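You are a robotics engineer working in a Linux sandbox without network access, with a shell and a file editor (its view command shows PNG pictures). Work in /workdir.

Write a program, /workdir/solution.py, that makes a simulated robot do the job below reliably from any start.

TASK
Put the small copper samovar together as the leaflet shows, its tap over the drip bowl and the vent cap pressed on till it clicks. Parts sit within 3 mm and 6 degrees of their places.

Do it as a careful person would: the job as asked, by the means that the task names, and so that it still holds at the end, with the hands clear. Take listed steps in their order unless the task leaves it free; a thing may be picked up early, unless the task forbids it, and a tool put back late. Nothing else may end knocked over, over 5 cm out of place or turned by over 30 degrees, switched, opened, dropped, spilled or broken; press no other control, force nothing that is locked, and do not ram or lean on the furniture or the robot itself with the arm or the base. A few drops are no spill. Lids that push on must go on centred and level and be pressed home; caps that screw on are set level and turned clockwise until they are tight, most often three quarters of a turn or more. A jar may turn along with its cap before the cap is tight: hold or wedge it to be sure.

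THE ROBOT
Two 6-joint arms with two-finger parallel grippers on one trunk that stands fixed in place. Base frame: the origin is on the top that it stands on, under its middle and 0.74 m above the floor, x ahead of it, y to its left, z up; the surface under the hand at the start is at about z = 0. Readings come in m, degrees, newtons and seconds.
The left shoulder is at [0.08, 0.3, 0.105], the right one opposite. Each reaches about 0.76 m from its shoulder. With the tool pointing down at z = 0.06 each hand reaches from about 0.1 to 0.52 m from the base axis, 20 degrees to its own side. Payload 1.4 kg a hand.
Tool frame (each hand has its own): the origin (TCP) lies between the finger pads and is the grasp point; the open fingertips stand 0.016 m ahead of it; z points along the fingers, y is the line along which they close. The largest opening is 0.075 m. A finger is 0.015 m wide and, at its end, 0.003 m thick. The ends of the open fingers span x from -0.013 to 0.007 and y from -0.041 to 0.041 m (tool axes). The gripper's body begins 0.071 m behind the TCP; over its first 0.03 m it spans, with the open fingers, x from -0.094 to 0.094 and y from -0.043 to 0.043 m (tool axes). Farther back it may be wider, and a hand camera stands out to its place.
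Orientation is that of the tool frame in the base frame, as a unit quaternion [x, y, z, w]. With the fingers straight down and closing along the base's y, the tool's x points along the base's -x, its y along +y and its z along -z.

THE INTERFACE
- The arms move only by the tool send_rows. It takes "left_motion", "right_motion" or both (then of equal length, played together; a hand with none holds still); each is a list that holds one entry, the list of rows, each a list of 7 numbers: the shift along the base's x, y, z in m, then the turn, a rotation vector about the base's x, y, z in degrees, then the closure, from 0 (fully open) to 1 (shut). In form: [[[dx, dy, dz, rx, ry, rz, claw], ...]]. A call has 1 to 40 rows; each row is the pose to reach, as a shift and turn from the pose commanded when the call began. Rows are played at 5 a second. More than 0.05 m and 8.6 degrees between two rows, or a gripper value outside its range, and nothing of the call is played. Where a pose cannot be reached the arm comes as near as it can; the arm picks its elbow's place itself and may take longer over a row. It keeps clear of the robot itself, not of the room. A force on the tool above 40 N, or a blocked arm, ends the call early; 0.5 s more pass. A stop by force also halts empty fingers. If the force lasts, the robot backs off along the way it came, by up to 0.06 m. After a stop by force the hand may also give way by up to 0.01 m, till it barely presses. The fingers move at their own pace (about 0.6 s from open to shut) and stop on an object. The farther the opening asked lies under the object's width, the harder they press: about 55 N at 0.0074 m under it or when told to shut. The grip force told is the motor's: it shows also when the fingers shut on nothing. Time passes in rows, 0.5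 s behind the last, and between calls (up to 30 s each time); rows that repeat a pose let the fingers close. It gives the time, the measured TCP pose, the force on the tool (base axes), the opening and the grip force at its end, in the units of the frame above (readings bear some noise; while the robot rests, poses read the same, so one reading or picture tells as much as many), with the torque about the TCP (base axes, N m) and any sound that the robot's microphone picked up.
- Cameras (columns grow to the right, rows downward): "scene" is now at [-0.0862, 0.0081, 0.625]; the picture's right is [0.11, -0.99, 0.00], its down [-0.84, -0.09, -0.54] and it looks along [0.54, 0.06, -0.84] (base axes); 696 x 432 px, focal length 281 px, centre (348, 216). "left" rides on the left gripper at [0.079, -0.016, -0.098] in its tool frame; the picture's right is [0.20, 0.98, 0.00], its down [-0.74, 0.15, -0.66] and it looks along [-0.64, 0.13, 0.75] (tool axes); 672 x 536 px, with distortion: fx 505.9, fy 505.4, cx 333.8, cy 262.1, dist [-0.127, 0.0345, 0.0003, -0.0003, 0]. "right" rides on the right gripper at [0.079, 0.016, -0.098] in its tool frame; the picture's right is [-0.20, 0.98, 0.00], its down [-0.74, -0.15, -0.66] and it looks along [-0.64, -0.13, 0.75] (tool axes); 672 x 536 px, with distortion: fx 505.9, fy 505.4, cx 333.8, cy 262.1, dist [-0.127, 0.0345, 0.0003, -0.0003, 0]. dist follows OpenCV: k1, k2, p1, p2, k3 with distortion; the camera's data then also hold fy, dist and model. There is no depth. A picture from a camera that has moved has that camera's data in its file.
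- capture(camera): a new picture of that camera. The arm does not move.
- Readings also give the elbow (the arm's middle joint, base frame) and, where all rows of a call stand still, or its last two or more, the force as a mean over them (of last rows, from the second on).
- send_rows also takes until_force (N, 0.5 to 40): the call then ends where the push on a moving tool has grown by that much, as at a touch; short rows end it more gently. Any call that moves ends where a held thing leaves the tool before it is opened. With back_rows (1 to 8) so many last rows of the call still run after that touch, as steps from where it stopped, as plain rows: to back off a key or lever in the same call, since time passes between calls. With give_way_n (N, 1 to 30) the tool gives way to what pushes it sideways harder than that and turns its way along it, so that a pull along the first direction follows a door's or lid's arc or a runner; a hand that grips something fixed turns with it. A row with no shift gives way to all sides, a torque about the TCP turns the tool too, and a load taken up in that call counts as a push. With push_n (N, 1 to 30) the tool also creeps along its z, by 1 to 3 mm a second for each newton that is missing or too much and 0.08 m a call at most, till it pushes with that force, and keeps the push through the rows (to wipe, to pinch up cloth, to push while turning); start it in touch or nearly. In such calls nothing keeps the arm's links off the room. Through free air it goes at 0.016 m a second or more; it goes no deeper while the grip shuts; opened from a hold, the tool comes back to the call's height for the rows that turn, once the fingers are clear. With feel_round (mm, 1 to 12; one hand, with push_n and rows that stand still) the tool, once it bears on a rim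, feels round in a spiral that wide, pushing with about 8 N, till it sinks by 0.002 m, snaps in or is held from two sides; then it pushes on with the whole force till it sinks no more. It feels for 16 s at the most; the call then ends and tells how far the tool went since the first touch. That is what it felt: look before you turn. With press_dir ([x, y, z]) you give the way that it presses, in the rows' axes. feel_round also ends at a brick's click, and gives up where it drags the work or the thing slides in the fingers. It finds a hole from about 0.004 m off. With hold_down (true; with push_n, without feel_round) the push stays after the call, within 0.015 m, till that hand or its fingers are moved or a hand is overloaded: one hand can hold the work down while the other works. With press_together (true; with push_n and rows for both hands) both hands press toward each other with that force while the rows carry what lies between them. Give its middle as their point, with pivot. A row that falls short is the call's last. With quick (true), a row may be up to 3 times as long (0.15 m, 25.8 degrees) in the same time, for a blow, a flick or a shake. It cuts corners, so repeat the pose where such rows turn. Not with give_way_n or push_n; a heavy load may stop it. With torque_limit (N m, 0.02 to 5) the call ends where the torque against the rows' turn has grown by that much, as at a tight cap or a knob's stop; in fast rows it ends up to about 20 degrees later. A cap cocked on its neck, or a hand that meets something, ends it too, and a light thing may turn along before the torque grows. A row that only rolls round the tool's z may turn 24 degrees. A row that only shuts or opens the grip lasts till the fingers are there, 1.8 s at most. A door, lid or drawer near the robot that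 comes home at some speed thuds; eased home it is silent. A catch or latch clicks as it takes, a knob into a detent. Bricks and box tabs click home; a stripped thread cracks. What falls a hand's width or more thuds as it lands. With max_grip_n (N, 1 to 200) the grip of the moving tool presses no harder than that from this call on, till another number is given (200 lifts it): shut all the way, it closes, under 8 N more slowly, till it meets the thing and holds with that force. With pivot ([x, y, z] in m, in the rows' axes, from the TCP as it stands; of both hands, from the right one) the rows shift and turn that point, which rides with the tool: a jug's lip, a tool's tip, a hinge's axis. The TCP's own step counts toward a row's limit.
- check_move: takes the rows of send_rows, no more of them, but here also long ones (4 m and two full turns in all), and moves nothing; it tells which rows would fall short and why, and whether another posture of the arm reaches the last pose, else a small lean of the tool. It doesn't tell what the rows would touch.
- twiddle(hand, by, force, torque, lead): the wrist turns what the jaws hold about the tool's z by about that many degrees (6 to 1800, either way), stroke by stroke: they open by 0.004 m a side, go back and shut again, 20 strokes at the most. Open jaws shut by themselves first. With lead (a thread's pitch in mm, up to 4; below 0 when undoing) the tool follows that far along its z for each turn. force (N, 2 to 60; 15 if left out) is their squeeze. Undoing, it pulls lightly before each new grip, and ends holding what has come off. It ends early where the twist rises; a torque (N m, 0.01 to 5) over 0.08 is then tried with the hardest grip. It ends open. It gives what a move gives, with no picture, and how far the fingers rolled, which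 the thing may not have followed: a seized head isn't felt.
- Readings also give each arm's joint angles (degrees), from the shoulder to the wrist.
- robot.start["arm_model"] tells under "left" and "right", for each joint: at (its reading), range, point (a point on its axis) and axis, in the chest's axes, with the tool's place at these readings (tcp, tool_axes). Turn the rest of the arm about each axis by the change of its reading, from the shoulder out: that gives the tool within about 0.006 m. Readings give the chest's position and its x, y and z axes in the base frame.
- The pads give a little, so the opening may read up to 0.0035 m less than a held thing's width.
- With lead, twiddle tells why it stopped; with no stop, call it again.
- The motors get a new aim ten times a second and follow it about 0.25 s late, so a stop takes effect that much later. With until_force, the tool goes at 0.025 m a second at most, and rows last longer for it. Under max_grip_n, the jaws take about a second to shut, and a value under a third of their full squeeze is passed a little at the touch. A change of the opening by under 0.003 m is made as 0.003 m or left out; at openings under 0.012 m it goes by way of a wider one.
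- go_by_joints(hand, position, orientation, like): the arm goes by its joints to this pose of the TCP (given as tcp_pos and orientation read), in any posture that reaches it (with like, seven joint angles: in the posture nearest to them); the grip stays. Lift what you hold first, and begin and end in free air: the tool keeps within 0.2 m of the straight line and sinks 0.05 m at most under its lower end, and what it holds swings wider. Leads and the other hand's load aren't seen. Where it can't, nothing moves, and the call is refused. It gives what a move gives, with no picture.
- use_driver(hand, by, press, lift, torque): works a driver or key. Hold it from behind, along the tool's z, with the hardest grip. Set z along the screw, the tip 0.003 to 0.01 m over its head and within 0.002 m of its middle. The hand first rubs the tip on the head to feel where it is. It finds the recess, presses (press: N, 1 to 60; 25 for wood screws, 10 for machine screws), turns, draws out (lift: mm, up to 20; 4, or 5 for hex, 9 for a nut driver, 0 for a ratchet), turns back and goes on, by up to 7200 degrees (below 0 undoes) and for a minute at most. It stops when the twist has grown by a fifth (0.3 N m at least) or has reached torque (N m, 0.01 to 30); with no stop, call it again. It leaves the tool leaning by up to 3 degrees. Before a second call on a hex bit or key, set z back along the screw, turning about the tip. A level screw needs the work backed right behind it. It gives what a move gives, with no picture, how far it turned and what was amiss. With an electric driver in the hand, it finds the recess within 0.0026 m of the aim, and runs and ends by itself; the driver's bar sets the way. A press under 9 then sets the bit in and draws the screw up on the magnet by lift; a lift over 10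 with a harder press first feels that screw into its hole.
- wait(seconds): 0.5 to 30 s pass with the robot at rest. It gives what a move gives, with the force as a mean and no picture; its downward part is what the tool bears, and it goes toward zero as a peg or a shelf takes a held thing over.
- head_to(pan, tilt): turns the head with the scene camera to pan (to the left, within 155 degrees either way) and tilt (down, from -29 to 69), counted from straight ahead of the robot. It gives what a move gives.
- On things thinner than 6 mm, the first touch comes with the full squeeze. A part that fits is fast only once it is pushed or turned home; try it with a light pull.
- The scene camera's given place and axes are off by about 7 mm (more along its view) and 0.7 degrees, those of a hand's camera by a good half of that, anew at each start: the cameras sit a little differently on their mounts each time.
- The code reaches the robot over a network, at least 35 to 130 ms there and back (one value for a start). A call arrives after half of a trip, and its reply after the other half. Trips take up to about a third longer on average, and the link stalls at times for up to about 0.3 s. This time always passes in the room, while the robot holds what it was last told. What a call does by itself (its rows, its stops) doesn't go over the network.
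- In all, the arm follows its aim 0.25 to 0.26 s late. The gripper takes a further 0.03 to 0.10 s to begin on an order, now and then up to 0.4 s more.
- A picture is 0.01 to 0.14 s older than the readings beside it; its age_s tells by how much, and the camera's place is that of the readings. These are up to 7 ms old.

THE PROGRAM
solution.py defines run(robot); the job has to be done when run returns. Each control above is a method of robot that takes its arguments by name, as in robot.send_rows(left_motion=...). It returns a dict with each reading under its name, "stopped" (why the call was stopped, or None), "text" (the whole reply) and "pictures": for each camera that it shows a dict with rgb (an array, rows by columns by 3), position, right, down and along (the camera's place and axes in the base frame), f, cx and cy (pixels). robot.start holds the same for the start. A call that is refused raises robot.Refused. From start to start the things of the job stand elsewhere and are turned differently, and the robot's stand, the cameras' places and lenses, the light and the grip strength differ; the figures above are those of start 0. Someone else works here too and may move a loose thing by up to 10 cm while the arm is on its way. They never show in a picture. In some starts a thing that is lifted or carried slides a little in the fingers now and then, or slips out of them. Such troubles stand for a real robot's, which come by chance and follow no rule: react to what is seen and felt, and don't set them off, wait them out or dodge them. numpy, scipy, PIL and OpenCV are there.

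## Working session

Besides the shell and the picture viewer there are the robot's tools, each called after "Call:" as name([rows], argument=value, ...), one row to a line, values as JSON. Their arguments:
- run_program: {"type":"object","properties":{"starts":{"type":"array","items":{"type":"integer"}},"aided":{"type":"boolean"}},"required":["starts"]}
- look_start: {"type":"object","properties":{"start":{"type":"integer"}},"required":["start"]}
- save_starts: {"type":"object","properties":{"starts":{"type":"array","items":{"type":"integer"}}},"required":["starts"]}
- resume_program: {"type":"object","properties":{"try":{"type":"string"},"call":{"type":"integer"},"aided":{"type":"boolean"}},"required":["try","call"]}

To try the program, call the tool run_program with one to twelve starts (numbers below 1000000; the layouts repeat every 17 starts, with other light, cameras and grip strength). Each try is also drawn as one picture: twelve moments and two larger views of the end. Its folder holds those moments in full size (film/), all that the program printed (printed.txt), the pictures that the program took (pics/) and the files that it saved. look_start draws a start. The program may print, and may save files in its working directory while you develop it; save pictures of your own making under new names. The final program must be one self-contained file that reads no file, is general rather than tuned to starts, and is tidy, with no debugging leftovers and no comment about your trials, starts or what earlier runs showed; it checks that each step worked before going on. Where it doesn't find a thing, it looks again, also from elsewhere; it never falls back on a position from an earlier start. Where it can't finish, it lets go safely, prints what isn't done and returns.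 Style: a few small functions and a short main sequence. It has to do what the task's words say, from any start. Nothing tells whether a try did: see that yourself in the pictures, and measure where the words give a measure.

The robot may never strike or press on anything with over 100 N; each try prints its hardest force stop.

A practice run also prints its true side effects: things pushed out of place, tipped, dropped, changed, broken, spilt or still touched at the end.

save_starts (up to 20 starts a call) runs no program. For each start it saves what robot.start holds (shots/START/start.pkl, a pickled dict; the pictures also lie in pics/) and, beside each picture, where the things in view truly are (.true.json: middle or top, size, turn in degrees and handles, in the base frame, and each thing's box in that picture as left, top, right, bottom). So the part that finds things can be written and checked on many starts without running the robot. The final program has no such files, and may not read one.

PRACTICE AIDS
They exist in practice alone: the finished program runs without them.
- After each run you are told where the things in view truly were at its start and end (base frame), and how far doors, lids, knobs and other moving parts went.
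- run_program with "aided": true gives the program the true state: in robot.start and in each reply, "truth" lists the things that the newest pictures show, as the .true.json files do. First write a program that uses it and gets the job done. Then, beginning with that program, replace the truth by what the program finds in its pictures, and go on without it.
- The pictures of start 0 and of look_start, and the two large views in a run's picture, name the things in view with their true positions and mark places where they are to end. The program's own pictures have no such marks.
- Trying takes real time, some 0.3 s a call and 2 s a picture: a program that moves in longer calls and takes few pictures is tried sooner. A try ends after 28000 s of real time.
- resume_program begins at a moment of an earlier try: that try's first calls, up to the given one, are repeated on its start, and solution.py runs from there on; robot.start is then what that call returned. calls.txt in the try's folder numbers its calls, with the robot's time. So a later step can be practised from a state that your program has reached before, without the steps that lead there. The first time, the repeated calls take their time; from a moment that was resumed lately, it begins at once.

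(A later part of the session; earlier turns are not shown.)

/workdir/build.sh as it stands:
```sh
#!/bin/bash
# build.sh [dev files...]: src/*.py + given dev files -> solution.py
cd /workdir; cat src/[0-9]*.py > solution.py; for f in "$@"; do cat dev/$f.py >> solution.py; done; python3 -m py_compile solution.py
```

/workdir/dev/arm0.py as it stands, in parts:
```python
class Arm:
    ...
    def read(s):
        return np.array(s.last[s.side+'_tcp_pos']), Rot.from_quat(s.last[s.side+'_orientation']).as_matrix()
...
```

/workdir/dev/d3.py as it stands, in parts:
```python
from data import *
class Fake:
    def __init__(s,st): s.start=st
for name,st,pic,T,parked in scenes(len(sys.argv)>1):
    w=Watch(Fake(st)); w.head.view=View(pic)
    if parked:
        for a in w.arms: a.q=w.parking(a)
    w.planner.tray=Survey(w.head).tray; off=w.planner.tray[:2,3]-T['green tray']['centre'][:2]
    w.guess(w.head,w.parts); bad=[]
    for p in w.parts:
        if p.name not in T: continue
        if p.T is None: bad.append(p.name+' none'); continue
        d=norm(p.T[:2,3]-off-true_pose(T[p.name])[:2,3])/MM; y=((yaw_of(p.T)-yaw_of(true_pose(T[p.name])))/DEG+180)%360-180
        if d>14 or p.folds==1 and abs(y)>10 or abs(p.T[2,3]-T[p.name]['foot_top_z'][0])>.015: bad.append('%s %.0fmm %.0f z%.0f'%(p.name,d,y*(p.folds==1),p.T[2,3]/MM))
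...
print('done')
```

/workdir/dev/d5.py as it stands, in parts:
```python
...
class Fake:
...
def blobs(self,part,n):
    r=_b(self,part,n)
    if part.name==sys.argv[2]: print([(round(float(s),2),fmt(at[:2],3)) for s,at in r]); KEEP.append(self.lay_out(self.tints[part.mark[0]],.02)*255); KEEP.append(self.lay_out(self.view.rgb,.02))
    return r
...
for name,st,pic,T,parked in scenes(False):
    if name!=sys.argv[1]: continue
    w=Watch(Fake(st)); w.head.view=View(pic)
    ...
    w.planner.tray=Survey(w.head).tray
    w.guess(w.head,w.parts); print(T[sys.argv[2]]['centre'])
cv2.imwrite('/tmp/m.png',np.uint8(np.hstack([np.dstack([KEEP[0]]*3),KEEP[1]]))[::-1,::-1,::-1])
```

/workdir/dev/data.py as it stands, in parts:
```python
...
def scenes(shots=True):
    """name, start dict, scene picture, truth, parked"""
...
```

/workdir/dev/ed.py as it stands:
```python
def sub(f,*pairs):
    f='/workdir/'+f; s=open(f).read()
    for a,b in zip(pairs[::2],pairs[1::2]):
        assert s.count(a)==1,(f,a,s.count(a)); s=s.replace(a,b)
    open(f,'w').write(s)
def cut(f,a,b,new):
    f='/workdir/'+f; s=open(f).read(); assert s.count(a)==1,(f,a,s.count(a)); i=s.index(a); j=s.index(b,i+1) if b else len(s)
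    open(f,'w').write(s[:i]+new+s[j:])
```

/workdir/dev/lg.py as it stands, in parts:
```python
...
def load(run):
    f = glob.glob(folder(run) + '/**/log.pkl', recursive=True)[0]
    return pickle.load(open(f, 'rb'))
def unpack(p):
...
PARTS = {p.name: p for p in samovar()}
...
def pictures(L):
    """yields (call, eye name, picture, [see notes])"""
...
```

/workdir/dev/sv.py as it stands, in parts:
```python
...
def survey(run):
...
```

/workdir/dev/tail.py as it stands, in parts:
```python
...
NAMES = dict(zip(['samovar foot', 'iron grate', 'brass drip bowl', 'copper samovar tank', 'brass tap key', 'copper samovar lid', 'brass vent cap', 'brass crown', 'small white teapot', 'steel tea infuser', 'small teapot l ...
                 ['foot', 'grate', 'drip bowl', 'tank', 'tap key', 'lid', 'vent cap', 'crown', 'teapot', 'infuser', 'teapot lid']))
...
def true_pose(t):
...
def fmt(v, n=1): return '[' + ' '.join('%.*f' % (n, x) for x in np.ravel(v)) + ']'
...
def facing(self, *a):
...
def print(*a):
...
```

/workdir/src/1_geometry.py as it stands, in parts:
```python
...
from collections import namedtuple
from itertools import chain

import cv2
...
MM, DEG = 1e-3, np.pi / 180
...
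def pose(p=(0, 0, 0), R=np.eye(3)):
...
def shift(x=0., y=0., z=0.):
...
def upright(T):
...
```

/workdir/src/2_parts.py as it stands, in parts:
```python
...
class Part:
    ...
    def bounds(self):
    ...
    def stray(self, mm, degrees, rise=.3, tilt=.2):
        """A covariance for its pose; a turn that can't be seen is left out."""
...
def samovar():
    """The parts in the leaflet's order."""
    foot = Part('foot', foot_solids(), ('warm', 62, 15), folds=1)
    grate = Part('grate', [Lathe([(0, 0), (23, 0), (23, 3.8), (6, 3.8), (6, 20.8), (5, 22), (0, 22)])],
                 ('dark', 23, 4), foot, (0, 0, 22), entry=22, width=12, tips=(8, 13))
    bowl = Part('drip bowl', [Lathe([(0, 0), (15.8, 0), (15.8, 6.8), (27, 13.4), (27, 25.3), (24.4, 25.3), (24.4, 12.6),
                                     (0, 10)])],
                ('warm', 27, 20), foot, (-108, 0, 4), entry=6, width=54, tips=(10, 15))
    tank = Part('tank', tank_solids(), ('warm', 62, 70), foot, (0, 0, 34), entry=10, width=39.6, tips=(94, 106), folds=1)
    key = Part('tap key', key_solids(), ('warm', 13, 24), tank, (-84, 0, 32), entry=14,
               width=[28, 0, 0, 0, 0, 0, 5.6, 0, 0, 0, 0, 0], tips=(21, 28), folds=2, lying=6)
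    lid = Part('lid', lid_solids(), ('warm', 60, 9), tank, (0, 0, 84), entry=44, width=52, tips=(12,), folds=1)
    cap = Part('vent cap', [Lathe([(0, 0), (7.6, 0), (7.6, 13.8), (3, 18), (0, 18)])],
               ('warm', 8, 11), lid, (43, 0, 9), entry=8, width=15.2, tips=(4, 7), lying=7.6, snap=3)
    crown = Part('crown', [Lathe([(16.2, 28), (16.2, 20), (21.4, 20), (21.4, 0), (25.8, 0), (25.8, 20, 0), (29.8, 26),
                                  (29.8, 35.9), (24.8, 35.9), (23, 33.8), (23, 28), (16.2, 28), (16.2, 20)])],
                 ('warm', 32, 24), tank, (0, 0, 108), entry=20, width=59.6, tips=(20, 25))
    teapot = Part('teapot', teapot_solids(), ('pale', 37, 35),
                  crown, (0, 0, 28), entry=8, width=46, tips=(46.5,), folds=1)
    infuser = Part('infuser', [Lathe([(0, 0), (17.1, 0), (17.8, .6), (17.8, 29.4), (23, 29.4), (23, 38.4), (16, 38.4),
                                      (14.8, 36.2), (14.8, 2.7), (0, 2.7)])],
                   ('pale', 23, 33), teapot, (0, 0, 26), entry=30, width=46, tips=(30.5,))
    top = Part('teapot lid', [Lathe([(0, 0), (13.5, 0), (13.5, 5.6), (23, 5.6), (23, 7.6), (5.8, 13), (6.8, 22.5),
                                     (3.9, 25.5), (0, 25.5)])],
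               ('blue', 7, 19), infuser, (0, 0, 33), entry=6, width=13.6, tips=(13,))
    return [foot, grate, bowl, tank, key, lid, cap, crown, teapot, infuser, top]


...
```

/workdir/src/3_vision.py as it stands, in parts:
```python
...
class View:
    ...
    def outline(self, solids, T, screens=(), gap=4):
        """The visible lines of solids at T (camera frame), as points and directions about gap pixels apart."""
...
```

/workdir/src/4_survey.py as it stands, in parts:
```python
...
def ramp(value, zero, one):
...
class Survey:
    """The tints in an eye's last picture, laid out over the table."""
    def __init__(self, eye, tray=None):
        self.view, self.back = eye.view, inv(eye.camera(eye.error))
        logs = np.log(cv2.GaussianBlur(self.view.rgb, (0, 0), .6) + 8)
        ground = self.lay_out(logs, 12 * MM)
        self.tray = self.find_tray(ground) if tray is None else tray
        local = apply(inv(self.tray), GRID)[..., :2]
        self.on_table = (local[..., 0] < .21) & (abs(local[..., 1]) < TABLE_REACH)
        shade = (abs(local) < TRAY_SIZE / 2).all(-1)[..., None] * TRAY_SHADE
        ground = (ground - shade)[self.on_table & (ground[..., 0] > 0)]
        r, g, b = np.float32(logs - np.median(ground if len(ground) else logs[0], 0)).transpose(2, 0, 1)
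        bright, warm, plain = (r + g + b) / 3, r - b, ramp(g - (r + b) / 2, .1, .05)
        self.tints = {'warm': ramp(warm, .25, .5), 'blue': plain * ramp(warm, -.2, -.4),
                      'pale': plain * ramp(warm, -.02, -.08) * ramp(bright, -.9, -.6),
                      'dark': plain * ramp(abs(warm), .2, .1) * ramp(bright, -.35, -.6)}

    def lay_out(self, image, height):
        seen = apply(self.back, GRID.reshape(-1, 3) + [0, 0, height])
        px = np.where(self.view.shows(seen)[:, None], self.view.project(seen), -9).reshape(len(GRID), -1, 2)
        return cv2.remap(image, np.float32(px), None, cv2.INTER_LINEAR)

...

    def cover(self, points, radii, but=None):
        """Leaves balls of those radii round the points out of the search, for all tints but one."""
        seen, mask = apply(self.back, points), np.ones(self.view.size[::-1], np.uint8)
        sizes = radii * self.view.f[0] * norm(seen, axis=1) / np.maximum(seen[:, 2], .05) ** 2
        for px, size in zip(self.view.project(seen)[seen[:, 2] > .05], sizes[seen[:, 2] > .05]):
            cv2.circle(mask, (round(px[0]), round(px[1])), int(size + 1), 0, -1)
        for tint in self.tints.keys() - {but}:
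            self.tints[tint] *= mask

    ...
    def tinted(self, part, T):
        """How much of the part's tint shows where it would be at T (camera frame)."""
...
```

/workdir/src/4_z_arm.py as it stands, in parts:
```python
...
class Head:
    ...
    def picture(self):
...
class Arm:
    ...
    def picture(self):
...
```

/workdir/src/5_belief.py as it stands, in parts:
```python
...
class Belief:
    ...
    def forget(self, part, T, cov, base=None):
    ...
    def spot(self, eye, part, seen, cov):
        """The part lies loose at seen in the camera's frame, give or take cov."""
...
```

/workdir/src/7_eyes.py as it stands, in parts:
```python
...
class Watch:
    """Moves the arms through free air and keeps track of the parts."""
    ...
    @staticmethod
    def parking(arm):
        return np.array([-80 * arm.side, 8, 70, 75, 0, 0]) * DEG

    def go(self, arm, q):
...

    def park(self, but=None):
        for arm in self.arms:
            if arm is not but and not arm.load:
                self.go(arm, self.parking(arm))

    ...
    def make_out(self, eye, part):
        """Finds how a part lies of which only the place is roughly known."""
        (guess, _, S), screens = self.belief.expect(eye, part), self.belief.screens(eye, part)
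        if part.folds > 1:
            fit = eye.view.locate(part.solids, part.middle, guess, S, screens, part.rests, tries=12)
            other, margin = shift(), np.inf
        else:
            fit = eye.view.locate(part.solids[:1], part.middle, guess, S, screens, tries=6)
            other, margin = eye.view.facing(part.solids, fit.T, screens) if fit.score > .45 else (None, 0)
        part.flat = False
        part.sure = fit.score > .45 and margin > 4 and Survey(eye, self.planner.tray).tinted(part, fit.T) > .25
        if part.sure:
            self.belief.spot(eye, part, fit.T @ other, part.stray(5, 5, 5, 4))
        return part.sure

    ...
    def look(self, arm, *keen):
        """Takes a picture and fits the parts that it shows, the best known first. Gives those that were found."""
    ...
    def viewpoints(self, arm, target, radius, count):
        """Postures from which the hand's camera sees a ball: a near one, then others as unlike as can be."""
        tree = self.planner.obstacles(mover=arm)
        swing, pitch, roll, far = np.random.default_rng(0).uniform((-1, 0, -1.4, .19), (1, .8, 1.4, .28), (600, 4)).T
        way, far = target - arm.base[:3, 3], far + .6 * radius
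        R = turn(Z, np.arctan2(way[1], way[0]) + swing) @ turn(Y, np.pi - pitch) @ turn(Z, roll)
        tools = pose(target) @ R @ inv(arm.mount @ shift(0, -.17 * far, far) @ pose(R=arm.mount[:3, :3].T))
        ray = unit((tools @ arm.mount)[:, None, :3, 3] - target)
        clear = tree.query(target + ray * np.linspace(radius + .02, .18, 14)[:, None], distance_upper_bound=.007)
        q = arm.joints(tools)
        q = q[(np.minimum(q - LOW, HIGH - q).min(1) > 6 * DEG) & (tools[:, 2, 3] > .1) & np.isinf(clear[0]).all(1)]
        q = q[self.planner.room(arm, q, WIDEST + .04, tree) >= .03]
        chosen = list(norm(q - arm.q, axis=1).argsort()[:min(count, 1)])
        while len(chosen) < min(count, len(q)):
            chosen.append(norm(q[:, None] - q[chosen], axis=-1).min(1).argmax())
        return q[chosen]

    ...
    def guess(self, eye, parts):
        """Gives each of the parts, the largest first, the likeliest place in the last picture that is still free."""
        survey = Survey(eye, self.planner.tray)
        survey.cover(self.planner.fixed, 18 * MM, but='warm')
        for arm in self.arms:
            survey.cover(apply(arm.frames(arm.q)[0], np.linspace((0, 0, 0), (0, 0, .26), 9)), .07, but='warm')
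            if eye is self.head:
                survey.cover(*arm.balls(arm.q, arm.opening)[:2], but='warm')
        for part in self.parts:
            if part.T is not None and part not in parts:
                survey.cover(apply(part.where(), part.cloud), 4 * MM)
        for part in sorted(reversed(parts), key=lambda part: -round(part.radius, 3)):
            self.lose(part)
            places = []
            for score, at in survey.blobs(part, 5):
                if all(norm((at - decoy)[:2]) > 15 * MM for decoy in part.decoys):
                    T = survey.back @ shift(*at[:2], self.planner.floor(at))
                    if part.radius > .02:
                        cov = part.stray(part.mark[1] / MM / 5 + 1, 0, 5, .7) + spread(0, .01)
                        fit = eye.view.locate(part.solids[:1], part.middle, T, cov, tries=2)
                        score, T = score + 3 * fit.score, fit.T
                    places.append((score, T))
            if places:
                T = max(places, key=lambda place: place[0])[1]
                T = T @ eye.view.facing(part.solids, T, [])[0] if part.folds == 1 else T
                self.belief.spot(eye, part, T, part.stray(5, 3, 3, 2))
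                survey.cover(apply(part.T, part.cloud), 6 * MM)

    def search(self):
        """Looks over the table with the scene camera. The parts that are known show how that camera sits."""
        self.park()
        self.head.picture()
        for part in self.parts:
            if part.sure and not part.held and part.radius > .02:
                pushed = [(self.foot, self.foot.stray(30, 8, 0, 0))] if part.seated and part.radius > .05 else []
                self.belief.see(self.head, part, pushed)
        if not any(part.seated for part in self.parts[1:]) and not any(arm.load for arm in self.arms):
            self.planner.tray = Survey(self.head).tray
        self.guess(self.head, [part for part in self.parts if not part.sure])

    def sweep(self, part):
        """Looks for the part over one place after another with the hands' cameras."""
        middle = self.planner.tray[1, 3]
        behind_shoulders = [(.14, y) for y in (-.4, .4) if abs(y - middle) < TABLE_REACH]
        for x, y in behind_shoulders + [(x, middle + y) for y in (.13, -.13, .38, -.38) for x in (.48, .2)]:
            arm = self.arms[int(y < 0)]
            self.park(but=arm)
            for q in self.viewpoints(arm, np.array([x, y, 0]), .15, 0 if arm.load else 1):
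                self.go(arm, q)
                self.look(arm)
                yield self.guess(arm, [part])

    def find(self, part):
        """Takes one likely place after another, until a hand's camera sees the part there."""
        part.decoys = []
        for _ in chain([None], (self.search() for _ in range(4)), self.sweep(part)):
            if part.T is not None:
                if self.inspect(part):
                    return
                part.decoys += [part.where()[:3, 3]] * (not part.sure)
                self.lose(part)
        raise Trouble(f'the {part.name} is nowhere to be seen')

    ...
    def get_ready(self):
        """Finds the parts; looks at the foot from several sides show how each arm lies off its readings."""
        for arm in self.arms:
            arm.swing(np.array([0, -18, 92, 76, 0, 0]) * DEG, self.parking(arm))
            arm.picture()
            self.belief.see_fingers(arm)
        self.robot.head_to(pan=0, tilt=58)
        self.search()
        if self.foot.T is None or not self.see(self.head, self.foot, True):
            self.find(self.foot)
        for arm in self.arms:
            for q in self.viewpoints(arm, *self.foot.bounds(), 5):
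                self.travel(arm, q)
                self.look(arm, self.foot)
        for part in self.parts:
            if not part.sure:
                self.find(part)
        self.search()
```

```bash
cd /workdir/dev && python3 ov.py 016_start20 /tmp/a.png 45,37 "tap key" && python3 ov.py 016_start20 /tmp/b.png 50,59 "vent cap" && python3 -c "
import cv2,numpy as np
cv2.imwrite('/tmp/m.png',cv2.resize(np.hstack([cv2.imread('/tmp/a.png'),cv2.imread('/tmp/b.png')]),None,fx=.7,fy=.7,interpolation=cv2.INTER_AREA))"; python3 lg.py 015_start33 see | grep -E "vent cap|tap key" | cut -c1-150;  python3 lg.py 015_start25 see | grep -E "teapot lid|tap key|vent" | cut -c1-150
```

```text
8 >lose tap key
8 >lose vent cap
10  see l tap key  ok 0.60 inn [-3.8 -0.6 -5.4] [0 0 153] MAKEOUT e-t [9.2 -2.6 -1.5] tilt 0/0 yaw 153/158
10  see l tap key  ok 0.63 inn [-1.0 0.1 -0.9] [0 -1 3]  e-t [10.1 -3.1 -2.2] tilt 1/0 yaw 156/158
12  see l tap key  ok 0.59 inn [-0.9 0.4 -0.8] [0 0 -1]  e-t [8.8 -1.4 -0.5] tilt 0/0 yaw 155/158
12  see l vent cap  FAIL 0.35 inn [-8.8 1.1 6.6] [1 90 -1] MAKEOUT e-t [-5.0 -1.9 6.4] tilt 0/90
15  see l tap key  ok 0.62 inn [-0.3 -0.2 -0.1] [-0 -0 2]  e-t [9.6 -1.6 -0.5] tilt 0/0 yaw 157/158
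18  see l tap key  ok 0.44 inn [-0.9 -0.3 -0.8] [-0 -0 -0]  e-t [8.9 -1.1 -0.5] tilt 0/0 yaw 157/158
18  see l vent cap  FAIL 0.26 inn [-4.8 4.8 5.5] [11 89 -12] MAKEOUT e-t [-4.9 -1.8 6.6] tilt 0/90
20  see l tap key  ok 0.56 inn [-0.7 0.2 -0.5] [0 -0 -0]  e-t [9.2 -1.1 -0.6] tilt 0/0 yaw 157/158
25  see r tap key  FAIL 0.11 inn [-0.3 0.2 -0.1] [-0 -0 0]  e-t [9.8 -0.3 -0.6] tilt 0/0 yaw 157/158
30  see r tap key  FAIL 0.31 inn [0.9 -0.7 -0.8] [0 -0 -1]  e-t [8.8 0.3 -0.6] tilt 0/0 yaw 158/158
32  see r tap key  ok 0.42 inn [-1.9 2.0 -0.7] [0 0 -1]  e-t [8.8 -5.7 -0.8] tilt 0/0 yaw 157/158
34  see r tap key  FAIL 0.18 inn [-0.5 -0.3 -0.7] [-0 0 0]  e-t [8.2 -5.2 -0.8] tilt 0/0 yaw 157/158
34  see r vent cap  FAIL 0.00 inn [0.0 -0.0 0.0] [-0 0 0] MAKEOUT e-t [-6.2 -5.9 7.3] tilt 1/90
45  see l tap key  ok 0.53 inn [0.3 0.9 0.1] [0 -0 -0]  e-t [8.2 -6.0 -0.9] tilt 0/0 yaw 157/158
45 >find vent cap
45 >inspect vent cap
47  see l vent cap  ok 0.53 inn [-1.3 0.2 1.2] [-0 88 0] MAKEOUT e-t [0.8 -10.1 0.3] tilt 88/90
47  see l vent cap  ok 0.52/0.55 inn [0.6 -0.7 0.5] [-0 -1 -0]  e-t [1.1 -10.5 0.1] tilt 87/90
8 >lose teapot lid
8 >lose tap key
8 >lose vent cap
17  see l teapot lid  ok 0.66 inn [-14.8 -3.5 2.8] [-0 15 -0] MAKEOUT e-t [1.6 -4.1 -0.5] tilt 16/16
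17  see l teapot lid  ok 0.66 inn [-0.3 0.5 0.3] [0 0 -0]  e-t [1.5 -3.6 -0.3] tilt 16/16
20  see l teapot lid  FAIL 0.00 inn [0.0 0.0 -0.0] [-0 0 -0]  e-t [1.4 -4.4 -0.7] tilt 16/16
35  see r tap key  ok 0.49 inn [4.8 3.0 0.9] [0 -1 88] MAKEOUT e-t [0.7 -2.2 2.6] tilt 0/0 yaw 88/90
35  see r tap key  ok 0.50 inn [-0.3 -1.0 0.5] [-0 -0 -1]  e-t [1.4 -2.6 3.0] tilt 1/0 yaw 87/90
41 >find vent cap
41 >inspect vent cap
45  see l vent cap  ok 0.74 inn [-1.1 0.5 -0.8] [1 0 -0] MAKEOUT e-t [-3.5 -1.5 0.3] tilt 1/0
45  see l vent cap  ok 0.73/0.73 inn [-0.0 -0.0 -0.1] [0 -0 0]  e-t [-3.5 -1.6 0.2] tilt 1/0
47  see l teapot lid  ok 0.61 inn [0.0 -0.0 0.4] [0 -0 -0]  e-t [-3.4 -4.3 -0.5] tilt 16/16
```

View /tmp/m.png

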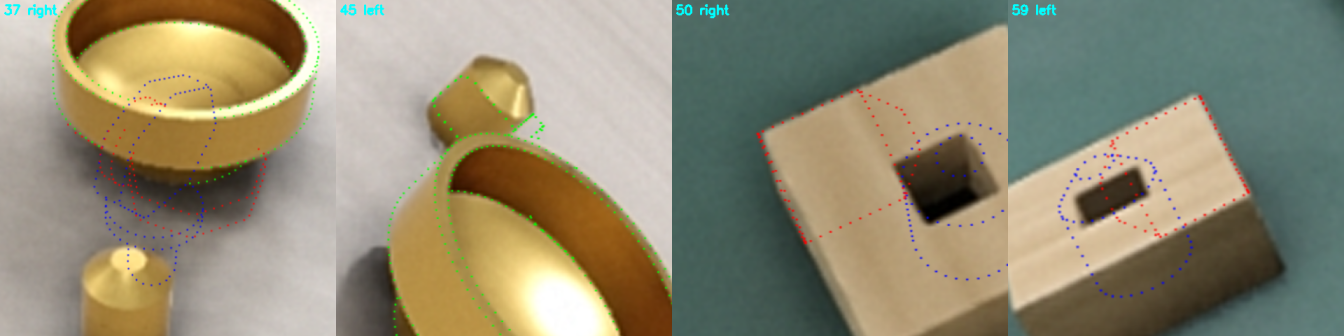

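```bash
cd /workdir/dev && python3 - <<'E'
from ed import *
cut('src/4_survey.py',"        bright, warm, plain","    def lay_out","""        bright, warm, green = (r + g + b) / 3, r - b, g - (r + b) / 2
        plain = ramp(green, .1, .05)
        self.tints = {'warm': ramp(warm, .25, .5), 'brass': ramp(warm, .15, .4) * ramp(green, .08, .14),
                      'blue': plain * ramp(warm, -.2, -.4),
                      'pale': plain * ramp(warm, -.02, -.08) * ramp(bright, -1.1, -.65),
                      'dark': plain * ramp(abs(warm), .2, .1) * ramp(bright, -.35, -.6)}

""")
sub('src/4_survey.py',"radii, but=None):","radii, tints=None):","""out of the search, for all tints but one.""","""out of the search for those tints, or for all.""",
"self.tints.keys() - {but}:","tints or self.tints:")
s=open('/workdir/src/7_eyes.py').read().replace("but='warm')","greys)").replace("        survey = Survey(eye, self.planner.tray)\n","        survey, greys = Survey(eye, self.planner.tray), ('pale', 'dark', 'blue')\n"); open('/workdir/src/7_eyes.py','w').write(s)
sub('src/2_parts.py',"('warm', 27,","('brass', 27,","('warm', 13,","('brass', 13,","('warm', 8,","('brass', 8,","('warm', 32,","('brass', 32,")
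sub('src/7_eyes.py',"""                T = T @ eye.view.facing(part.solids, T, [])[0] if part.folds == 1 else T
                self.belief.spot(eye, part, T, part.stray(5, 3, 3, 2))
""","""                other = eye.view.facing(part.solids, T, [])[0] if part.folds == 1 else shift()
                self.belief.forget(part, upright(inv(survey.back) @ T @ other), part.stray(8, 3, 3, 2))
""",
"""        part.flat = False
        part.sure = fit.score > .45 and margin > 4 and Survey(eye, self.planner.tray).tinted(part, fit.T) > .25
""","""        shown, whole = (len(eye.view.outline(part.solids, fit.T, some)[0]) for some in (screens, ()))
        part.flat = False
        part.sure = (fit.score > .45 and margin > 4 and shown > .7 * whole
                     and Survey(eye, self.planner.tray).tinted(part, fit.T) > .25)
""",
"""                self.look(arm, self.foot)
        for part""","""                self.look(arm, self.foot)
        self.search()
        for part""",
"part.mark[1] / MM / 5 + 1, 0, 5, .7)","part.mark[1] / MM / 5 + 1, 0, 3, .7)")
sub('dev/d5.py',"print([(round","print(name,[(round","if name!=sys.argv[1]: continue","if sys.argv[1] not in name: continue")
sub('dev/d5.py',"w.guess(w.head,w.parts); print(T[sys.argv[2]]['centre'])","w.guess(w.head,w.parts); print('   ',T[sys.argv[2]]['centre'] if sys.argv[2] in T else '')")
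E
OMP_NUM_THREADS=1 python3 d3.py;  OMP_NUM_THREADS=1 python3 d5.py start 'tap key' | paste - -; OMP_NUM_THREADS=1 python3 d5.py start 'vent cap' | paste - -
```

```text
012_start8 ['tap key 199mm -0 z0', 'vent cap 204mm -0 z-0'] True True
015_start20 ['tap key 249mm -0 z0', 'vent cap 259mm -0 z0', 'teapot lid none'] True True
015_start33 ['lid 5mm -168 z5'] True True
016_start20 ['tap key 249mm -0 z-0', 'vent cap 259mm -0 z0', 'teapot lid none'] True True
done
010_start6 [(0.62, '[0.100 0.005]'), (0.57, '[0.307 -0.300]')]	    [0.102, 0.005, 0.022]
012_start1 [(0.72, '[0.132 0.127]'), (0.53, '[0.342 -0.140]')]	    [0.141, 0.135, 0.022]
012_start4 [(0.6, '[0.570 -0.195]'), (0.38, '[0.170 -0.165]')]	    [0.57, -0.192, 0.022]
012_start7 [(0.78, '[0.575 -0.250]'), (0.65, '[0.372 -0.373]'), (0.27, '[0.250 -0.128]')]	    [0.562, -0.228, 0.022]
012_start8 [(0.46, '[0.195 -0.203]'), (0.36, '[0.050 -0.068]')]	    [0.045, -0.078, 0.022]
013_start104 [(0.78, '[0.205 -0.155]'), (0.59, '[0.275 -0.190]')]	    [0.183, -0.154, 0.028]
015_start20 [(0.49, '[0.145 -0.105]'), (0.26, '[0.155 -0.358]')]	    [0.139, -0.369, 0.022]
015_start25 [(0.45, '[0.055 -0.078]'), (0.44, '[0.200 -0.215]')]	    [0.045, -0.078, 0.022]
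015_start26 [(0.59, '[0.502 -0.000]'), (0.54, '[0.480 -0.198]')]	    [0.517, -0.023, 0.028]
015_start28 [(0.58, '[0.572 -0.130]'), (0.41, '[0.495 0.012]')]	    [0.555, -0.137, 0.022]
015_start32 [(0.75, '[0.152 0.240]'), (0.49, '[0.357 -0.180]')]	    [0.151, 0.246, 0.022]
015_start33 [(0.83, '[0.512 0.107]'), (0.39, '[0.552 -0.068]')]	    [0.501, 0.104, 0.028]
016_start20 [(0.48, '[0.145 -0.105]'), (0.26, '[0.152 -0.358]')]	    [0.139, -0.369, 0.022]
010_start6 [(0.82, '[0.315 -0.305]'), (0.43, '[0.272 -0.115]'), (0.27, '[0.252 -0.123]')]	    [0.317, -0.308, 0.009]
012_start1 [(0.74, '[0.352 -0.145]'), (0.28, '[0.262 -0.120]')]	    [0.365, -0.139, 0.015]
012_start4 [(0.67, '[0.177 -0.170]'), (0.26, '[0.277 -0.120]')]	    [0.178, -0.166, 0.009]
012_start7 [(0.82, '[0.382 -0.383]'), (0.39, '[0.257 -0.138]'), (0.38, '[0.257 -0.123]')]	    [0.383, -0.365, 0.009]
012_start8 [(0.69, '[0.052 -0.068]')]	    [0.194, -0.22, 0.009]
013_start104 [(0.81, '[0.282 -0.193]'), (0.26, '[0.242 -0.165]')]	    [0.263, -0.193, 0.015]
015_start20 [(0.47, '[0.160 -0.365]'), (0.29, '[0.265 -0.295]'), (0.24, '[0.265 -0.313]'), (0.2, '[0.287 -0.308]')]	    [0.144, -0.121, 0.009]
015_start25 [(0.72, '[0.207 -0.220]'), (0.29, '[0.290 -0.115]')]	    [0.194, -0.22, 0.009]
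015_start26 [(0.71, '[0.490 -0.203]'), (0.25, '[0.265 -0.095]')]	    [0.502, -0.228, 0.015]
015_start28 [(0.63, '[0.505 0.012]')]	    [0.494, 0.002, 0.015]
015_start32 [(0.7, '[0.367 -0.185]')]	    [0.365, -0.181, 0.015]
015_start33 [(0.63, '[0.565 -0.070]')]	    [0.571, -0.073, 0.008]
016_start20 [(0.45, '[0.160 -0.365]'), (0.27, '[0.287 -0.308]'), (0.24, '[0.265 -0.310]')]	    [0.144, -0.121, 0.009]
```

```bash
cd /workdir && ./build.sh tail && grep -c "brass" solution.py && grep -n "shown > .7" solution.py
```

```text
6
1113:        part.sure = (fit.score > .45 and margin > 4 and shown > .7 * whole
```

Call:
run_program(starts=[20], aided=true)

```text
start 20: the program ran to its end; ended at 243 s after 99 calls; force stops 0; side effects: none; picture: runs/017_start20/film.png
truly, at the start (base frame, m): iron grate middle [0.439, -0.043, 0.018], turned 56.0 degrees; brass drip bowl middle [0.12, -0.068, 0.013], turned -91.0 degrees; copper samovar tank middle [0.442, 0.091, 0.07], turned -92.0 degrees; copper samovar lid middle [0.46, -0.33, 0.02], turned -90.0 degrees; brass crown middle [0.481, -0.454, 0.024], turned -54.0 degrees; small white teapot middle [0.335, -0.567, 0.028], turned 54.0 degrees; steel tea infuser middle [0.308, -0.056, 0.026], turned -41.0 degrees; small teapot lid middle [0.112, -0.452, 0.013], turned 101.0 degrees; brass vent cap middle [0.144, -0.121, 0.009], turned 89.0 degrees; samovar foot middle [0.36, -0.19, 0.028], turned -90.0 degrees; green tray middle [0.38, -0.19, 0.01], turned -90.0 degrees; samovar leaflet middle [0.7, -0.185, 0.193], turned -89.0 degrees
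truly, at the end (base frame, m): iron grate middle [0.439, -0.043, 0.018], turned 56.0 degrees; brass drip bowl middle [0.12, -0.068, 0.013], turned -91.0 degrees; copper samovar tank middle [0.442, 0.091, 0.07], turned -92.0 degrees; brass tap key middle [0.139, -0.369, 0.022], turned 89.0 degrees; copper samovar lid middle [0.46, -0.33, 0.02], turned -90.0 degrees; brass crown middle [0.481, -0.454, 0.024], turned -54.0 degrees; small white teapot middle [0.335, -0.567, 0.028], turned 54.0 degrees; steel tea infuser middle [0.363, -0.015, 0.026], turned -39.0 degrees; brass vent cap middle [0.144, -0.121, 0.009], turned 89.0 degrees; brass weight of 500 g middle [0.25, 0.6, 0.039], turned 90.0 degrees
98 Stopped: the teapot lid is nowhere to be seen.
99 calls 99 cpu 40 clock 243.1
```

```bash
cd /workdir/dev && python3 lg.py 017_start20 see 30 | grep -E "MAKEOUT|>" | cut -c1-140; python3 - <<'E'
from lg import *
L=load('017_start20'); P=[(c,e,p) for c,e,p,n in pictures(L) if e!='scene'][-10:]
ims=[]
for c,e,p in P:
    im=cv2.resize(unpack(p)['rgb'][::-1,::-1,::-1],None,fx=.4,fy=.4,interpolation=cv2.INTER_AREA).copy(); cv2.putText(im,'%d %s'%(c,e),(3,14),0,.5,(0,0,255),1); ims.append(im)
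cv2.imwrite('/tmp/m.png',np.vstack([np.hstack(ims[:5]),np.hstack(ims[5:])]))
E
```

```text
31 >search None
34 >find drip bowl
34 >inspect drip bowl
37  see r drip bowl  ok 0.84 inn [-2.9 -12.0 1.0] [0 0 -0] MAKEOUT e-t [9.5 3.5 -0.8] tilt 1/0
37  see r tap key  FAIL 0.19 inn [2.8 -22.2 5.0] [-35 84 36] MAKEOUT e-t [8.5 266.5 -0.3] tilt 0/0 yaw -0/179
37 >find tank
37 >inspect tank
39  see r tank  ok 0.64 inn [-17.6 0.2 -1.4] [0 1 0] MAKEOUT e-t [3.4 15.8 -0.3] tilt 1/0 yaw 0/-2
39 >find tap key
39 >inspect tap key
41  see r tap key  FAIL 0.24 inn [-7.0 27.0 4.4] [-0 -1 13] MAKEOUT e-t [8.5 266.5 -0.3] tilt 0/0 yaw -0/179
44  see r tap key  FAIL 0.22 inn [-6.8 17.8 5.4] [-1 -1 132] MAKEOUT e-t [8.5 266.5 -0.3] tilt 0/0 yaw -0/179
49  see l tap key  FAIL 0.30 inn [14.9 -5.4 9.1] [-127 4 121] MAKEOUT e-t [8.5 266.5 -0.3] tilt 0/0 yaw -0/179
51  see l tap key  FAIL 0.24 inn [-7.6 21.6 -0.5] [1 -0 151] MAKEOUT e-t [8.5 266.5 -0.3] tilt 0/0 yaw -0/179
51 >search None
54 >inspect tap key
57  see l tap key  ok 0.63 inn [0.6 -9.3 -0.4] [-0 -0 -1] MAKEOUT e-t [19.0 2.3 -0.7] tilt 0/0 yaw -1/179
57 >find lid
57 >inspect lid
59  see l lid  ok 0.83 inn [2.4 1.2 -0.8] [-0 -0 -0] MAKEOUT e-t [20.8 13.0 -0.9] tilt 0/0 yaw -0/0
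59  see l crown  ok 0.72 inn [0.3 5.2 0.3] [-0 -0 0] MAKEOUT e-t [25.4 12.9 -0.8] tilt 1/0
59 >find vent cap
59 >inspect vent cap
61  see l vent cap  ok 0.69 inn [0.9 -6.6 1.8] [0 0 -0] MAKEOUT e-t [11.9 4.4 1.8] tilt 0/0
61 >find teapot
61 >inspect teapot
65  see r teapot  ok 0.61 inn [-4.6 -4.9 0.2] [0 0 0] MAKEOUT e-t [28.6 7.6 2.0] tilt 0/0 yaw 148/144
65 >find teapot lid
65 >search None
67 >search None
68 >search None
69 >search None
72 >inspect teapot lid
74  see r teapot lid  FAIL 0.37 inn [1.5 -12.7 -0.2] [9 4 -0] MAKEOUT e-t [272.7 495.6 8.6] tilt 0/0
76  see r teapot lid  FAIL 0.30 inn [-24.8 -26.7 -0.7] [1 3 -0] MAKEOUT e-t [272.7 495.6 8.6] tilt 0/0
81  see l teapot lid  FAIL 0.36 inn [-17.7 -29.3 -1.7] [0 2 -0] MAKEOUT e-t [272.7 495.6 8.6] tilt 0/0
83  see l teapot lid  FAIL 0.10 inn [1.8 -5.1 0.6] [13 5 0] MAKEOUT e-t [272.7 495.6 8.6] tilt 0/0
```

View /tmp/m.png

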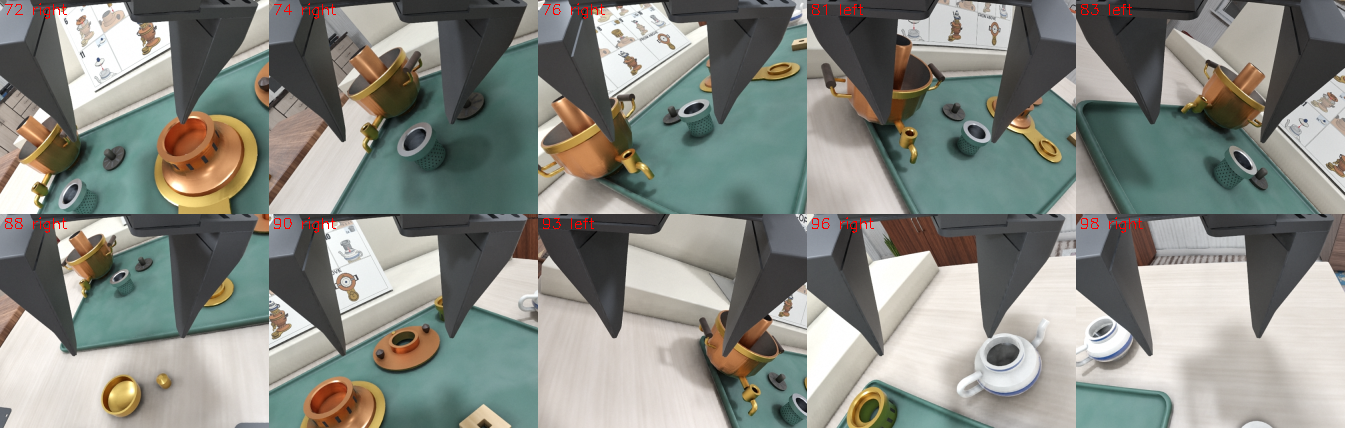

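```bash
cd /workdir/dev && cat plansim.py moves.py && python3 - <<'E'
from ed import *
sub('src/7_eyes.py',"""        swing, pitch, roll, far = np.random.default_rng(0).uniform((-1, 0, -1.4, .19), (1, .8, 1.4, .28), (600, 4)).T
""","""        swing, pitch, roll, far, aside = np.random.default_rng(0).uniform((-1, 0, -1.4, .19, .1), (1, .8, 1.4, .28, .4),
                                                                          (1200, 5)).T
""","shift(0, -.17 * far, far)","shift(0, -np.minimum(aside * far, .48 * far - .7 * radius), far)")
E
cat > d6.py <<'E'
from data import *
class Fake:
    def __init__(s,st): s.start=st
for name,st,pic,T,parked in scenes():
    if parked or int(name)>16: continue
    T=dict({NAMES.get(t['name'],t['name']):t for t in json.load(open('/workdir/shots/%d/pics/000_scene.true.json'%(int(name)+200)))['things']},**T)
    w=Watch(Fake(st)); w.planner.tray=pose(np.r_[T['green tray']['centre'][:2],0])
    for a in w.arms: a.q=w.parking(a)
    for p in w.parts:
        if p.name in T: p.T=true_pose(T[p.name])
    out=[]
    for p in w.parts:
        if p.T is None: continue
        n=[len(w.viewpoints(a,*p.bounds(),6)) for a in w.arms]
        if max(n)<6: out.append((p.name,fmt(p.T[:2,3],2),n))
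    print(name,out,[len(w.viewpoints(w.arms[int(y<0)],np.array([.15,y,0]),r,6)) for y in (-.42,.42) for r in (.05,.1)])
E
OMP_NUM_THREADS=1 python3 d6.py
```

```text
from lg import *
import json,time
class R: pass
def make(s):
    r=R(); r.start=pickle.load(open(f'/workdir/shots/{s}/start.pkl','rb')); job=Job(r); TR={}
    for cam in ('left','right','scene'):
        for t in json.load(open(f'/workdir/shots/{s}/pics/000_{cam}.true.json'))['things']: TR[NAMES.get(t['name'],t['name'])]=t
    job.planner.tray=pose(np.r_[TR['green tray']['centre'][:2],0])
    for p in job.parts:
        if p.name in TR:
            T=true_pose(TR[p.name]); T[2,3]=job.planner.floor(T[:,3]); p.T=T if p.folds<24 else pose(T[:3,3])
    for a in job.arms: a.q=job.parking(a); a.reading=a.tool()
    return job
def seat(p): h=p.home(); p.base=p.parent; p.T=inv(p.parent.where())@h
def move(job,p):
    pl=job.planner
    c=pl.choose_grip(p); a=job.arms[c[0]]; g=p.grips[c[1:]]; a.gap=a.opening=p.gaps[c[2]]; a.span=p.widths[c[2]]
    cost=pl.rate_pose(p,p.T,pl.obstacles(p))[c]
    for o in job.arms:
        if o is not a and abs(o.q-job.parking(o)).max()>.01: pl.route(o,job.parking(o)); o.q=job.parking(o)
    v1=len(pl.route(a,a.joints(p.T@g@shift(z=-BACK))))
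    a.q=a.joints(shift(z=pl.rise(p,p.T))@p.T@g); p.T=inv(g); p.base=a; a.load=p; a.gap=a.opening=a.span
    h,sp=pl.choose_place(p); goal=sp if h is None else p.home()@h
    v2=len(pl.route(a,a.joints(shift(z=pl.rise(p,goal))@goal@g)))
    a.q=a.joints(goal@g@shift(z=-BACK)); p.T=goal; p.base=a.load=None; a.gap=a.opening=p.gaps[c[2]]
    if sp is None: seat(p)
    return '%s%d%s%s%s%s'%('LR'[c[0]],c[1]%12*10-30,'^'*(c[1]//12),'e'*int(a.span>p.widths[6]),'v'*(v1+v2-2),'(%.1f)'%cost if cost>2.5 else '')
if __name__=='__main__':
  for s in map(int,sys.argv[1].split(',')):
    job=make(s); pl=job.planner; out=[]; t0=time.time()
    for p in job.parts[1:]:
        if p.T is None: seat(p); out.append(p.name[:5]+':?'); continue
        txt=p.name.split()[-1]+':'
        try:
            if p.name=='tank':
                for o in job.parts[4:]:
                    if o.T is not None and pl.shut_in(o): out.append('[%s %s]'%(o.name,move(job,o)))
            for n in range(4):
                txt+=move(job,p)
                if p.seated: break
        except Trouble as e:
            txt+=' FAIL(%s)'%e; seat(p)
            for a in job.arms: a.load=None; a.q=job.parking(a)
        out.append(txt)
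    print(s,' '.join(out),'%.0fs'%(time.time()-t0),flush=True)
"""moves.py runs: things that moved though not handled"""
from lg import *
for run in sys.argv[1].split(','):
    L=load(run); last={}; handled=set(); cur=None
    for e in L:
        if e[0]=='note' and e[2]=='>pick': cur=e[3]['part']
        if e[0]=='note' and e[2]=='>take': handled.add(cur)
        if e[0]=='call':
            for t in e[4].get('truth') or []:
                n=NAMES.get(t['name'],t['name'])
                if n in last and n not in handled and norm(np.subtract(t['centre'],last[n][1]['centre']))>.0025:
                    print(run,last[n][0],'-',e[1],'picking',cur,'moved',n,last[n][1]['centre'],'->',t['centre'],'yaw',last[n][1]['yaw'],t['yaw'],'tilt',t['tilt'])
                last[n]=e[1],t
0 [] [2, 1, 2, 0]
1 [] [1, 1, 2, 0]
2 [] [2, 0, 2, 0]
3 [] [1, 1, 2, 0]
4 [] [1, 1, 2, 0]
5 [] [1, 1, 2, 0]
6 [] [2, 1, 2, 0]
7 [] [1, 1, 2, 0]
8 [] [2, 0, 2, 0]
9 [] [1, 1, 2, 0]
10 [] [2, 0, 2, 0]
11 [] [2, 1, 2, 0]
12 [] [1, 1, 2, 0]
13 [] [1, 1, 2, 0]
14 [] [1, 1, 2, 0]
15 [] [1, 1, 2, 0]
16 [] [2, 1, 2, 0]
```

```bash
cd /workdir/dev && python3 - <<'E'
from ed import *
sub('src/7_eyes.py',"""    def parking(arm):
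        return np.array([-80 * arm.side, 8, 70, 75, 0, 0]) * DEG""","""    def parking(arm, out=80):
        return np.array([-out * arm.side, 8, 70, 75, 0, 0]) * DEG""",
"""    def park(self, but=None):
        for arm in self.arms:
            if arm is not but and not arm.load:
                self.go(arm, self.parking(arm))""","""    def park(self, but=None, out=80):
        for arm in self.arms:
            if arm is not but and not arm.load:
                self.go(arm, self.parking(arm, out))""",
"    def search(self):","    def search(self, out=80):","""        self.park()
        self.head.picture()""","""        self.park(out=out)
        self.head.picture()""",
"(self.search() for _ in range(4))","map(self.search, (80, 125, 125, 80))")
cut('src/7_eyes.py',"        middle = self.planner.tray[1, 3]","    def find(","""        for x, y in product((.16, .5, .33), self.planner.tray[1, 3] + np.arange(-2, 3) * .2):
            arm = self.arms[int(y < 0)]
            self.park(but=arm)
            for q in self.viewpoints(arm, np.array([x, y, 0]), .07, 0 if arm.load else 1):
                self.go(arm, q)
                self.look(arm)
                yield self.guess(arm, [part])

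""")
sub('src/1_geometry.py','import chain\n','import chain, product\n')
E
cd .. && ./build.sh tail
```

```text
(no output)
```

Call:
run_program(starts=[20], aided=true)

```text
start 20: the program ran to its end; ended at 748 s after 421 calls; force stops 0; side effects: none; picture: runs/018_start20/film.png
truly, at the start (base frame, m): iron grate middle [0.439, -0.043, 0.018], turned 56.0 degrees; brass drip bowl middle [0.12, -0.068, 0.013], turned -91.0 degrees; copper samovar tank middle [0.442, 0.091, 0.07], turned -92.0 degrees; copper samovar lid middle [0.46, -0.33, 0.02], turned -90.0 degrees; brass crown middle [0.481, -0.454, 0.024], turned -54.0 degrees; small white teapot middle [0.335, -0.567, 0.028], turned 54.0 degrees; steel tea infuser middle [0.308, -0.056, 0.026], turned -41.0 degrees; small teapot lid middle [0.112, -0.452, 0.013], turned 101.0 degrees; brass vent cap middle [0.144, -0.121, 0.009], turned 89.0 degrees; samovar foot middle [0.36, -0.19, 0.028], turned -90.0 degrees; green tray middle [0.38, -0.19, 0.01], turned -90.0 degrees; samovar leaflet middle [0.7, -0.185, 0.193], turned -89.0 degrees
truly, at the end (base frame, m): brass drip bowl middle [0.292, -0.189, 0.024], turned -134.0 degrees; copper samovar tank middle [0.374, -0.189, 0.104], turned -92.0 degrees; brass tap key middle [0.317, -0.188, 0.094], turned 90.0 degrees; copper samovar lid middle [0.4, -0.191, 0.138], turned -91.0 degrees; brass crown middle [0.401, -0.19, 0.166], turned -23.0 degrees; small white teapot middle [0.401, -0.19, 0.204], turned -91.0 degrees; steel tea infuser middle [0.401, -0.189, 0.222], turned -68.0 degrees; small teapot lid middle [0.402, -0.189, 0.248], turned 117.0 degrees; brass weight of 500 g middle [0.25, 0.6, 0.039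], turned 90.0 degrees
287 Trying again: the teapot is not where it was.
421 calls 421 cpu 141 clock 748.3
```

```bash
cd /workdir/dev && cat > rep.py <<'E'
"""rep.py prefix: one or two lines per run"""
from lg import *
GOOD={'grate':(0,.040),'drip bowl':(-.108,.024),'tank':(-.026,.104),'tap key':(-.083,.094),'lid':(0,.138),'vent cap':(.043,.142),'crown':(0,.166),'teapot':(0,.204),'infuser':(0,.222),'teapot lid':(0,.248)}
for d in sorted(sum([glob.glob('/workdir/runs/%s*'%a) for a in sys.argv[1:]],[])):
    if not glob.glob(d+'/**/log.pkl',recursive=True): print(d,'no log'); continue
    L=load(d); last={}; ev=[]; handled=set(); cur=None; picks={}; heard=[]
    for e in L:
        if e[0]=='note':
            if e[2]=='>pick': cur=e[3]['part']
            if e[2]=='>take': handled.add(cur); picks[cur]=picks.get(cur,0)+1
            if e[2]=='print' and not e[3]['text'].startswith('calls'): ev.append('%d:%s'%(e[1],e[3]['text'].replace('Trying again: the ','')[:60]))
            continue
        if e[4].get('heard'): heard.append('%d:%s(%s)'%(e[1],e[4]['heard'],cur))
        if e[4].get('stopped'): ev.append('%d:STOP %s'%(e[1],e[4]['stopped'][:40]))
        for t in e[4].get('truth') or []:
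            n=NAMES.get(t['name'],t['name']); m=norm(np.subtract(t['centre'],last[n]['centre'])) if n in last else 0
            if n not in handled and m>.0025: ev.append('%d:[%s moved %.0f during %s]'%(e[1],n,m/MM,cur))
            last[n]=t
    bad=[]
    if 'foot' in last:
        F=true_pose(last['foot'])
        for n,(x,z) in GOOD.items():
            if n not in last: continue
            t=last[n]; m=(np.array(t['centre'])-[F[0,3]+x,F[1,3],z])/MM; y=((t['yaw']-last['foot']['yaw'])+90)%180-90 if PARTS[n].folds<24 else 0
            if abs(m).max()>2.1 or abs(y)>2.5 or t['tilt']>2: bad.append('%s%s y%d t%d'%(n,fmt(m,0),y,t['tilt']))
    s=int(d.split('start')[-1]); print(d.split('/')[-1],'L%d'%(s%17),'calls',L[-1][1],'regrips',{k:v for k,v in picks.items() if v>1},*heard,'| OFF' if bad else '',*bad)
    if ev: print('    ',*ev[:14])
E
python3 rep.py 018 013
```

```text
013_start104 L2 calls 349 regrips {'teapot': 2} 211:snap(vent cap) 
018_start20 L3 calls 421 regrips {'teapot': 2} 252:snap(vent cap) 
     286:[teapot moved 70 during teapot] 287:teapot is not where it was.
```

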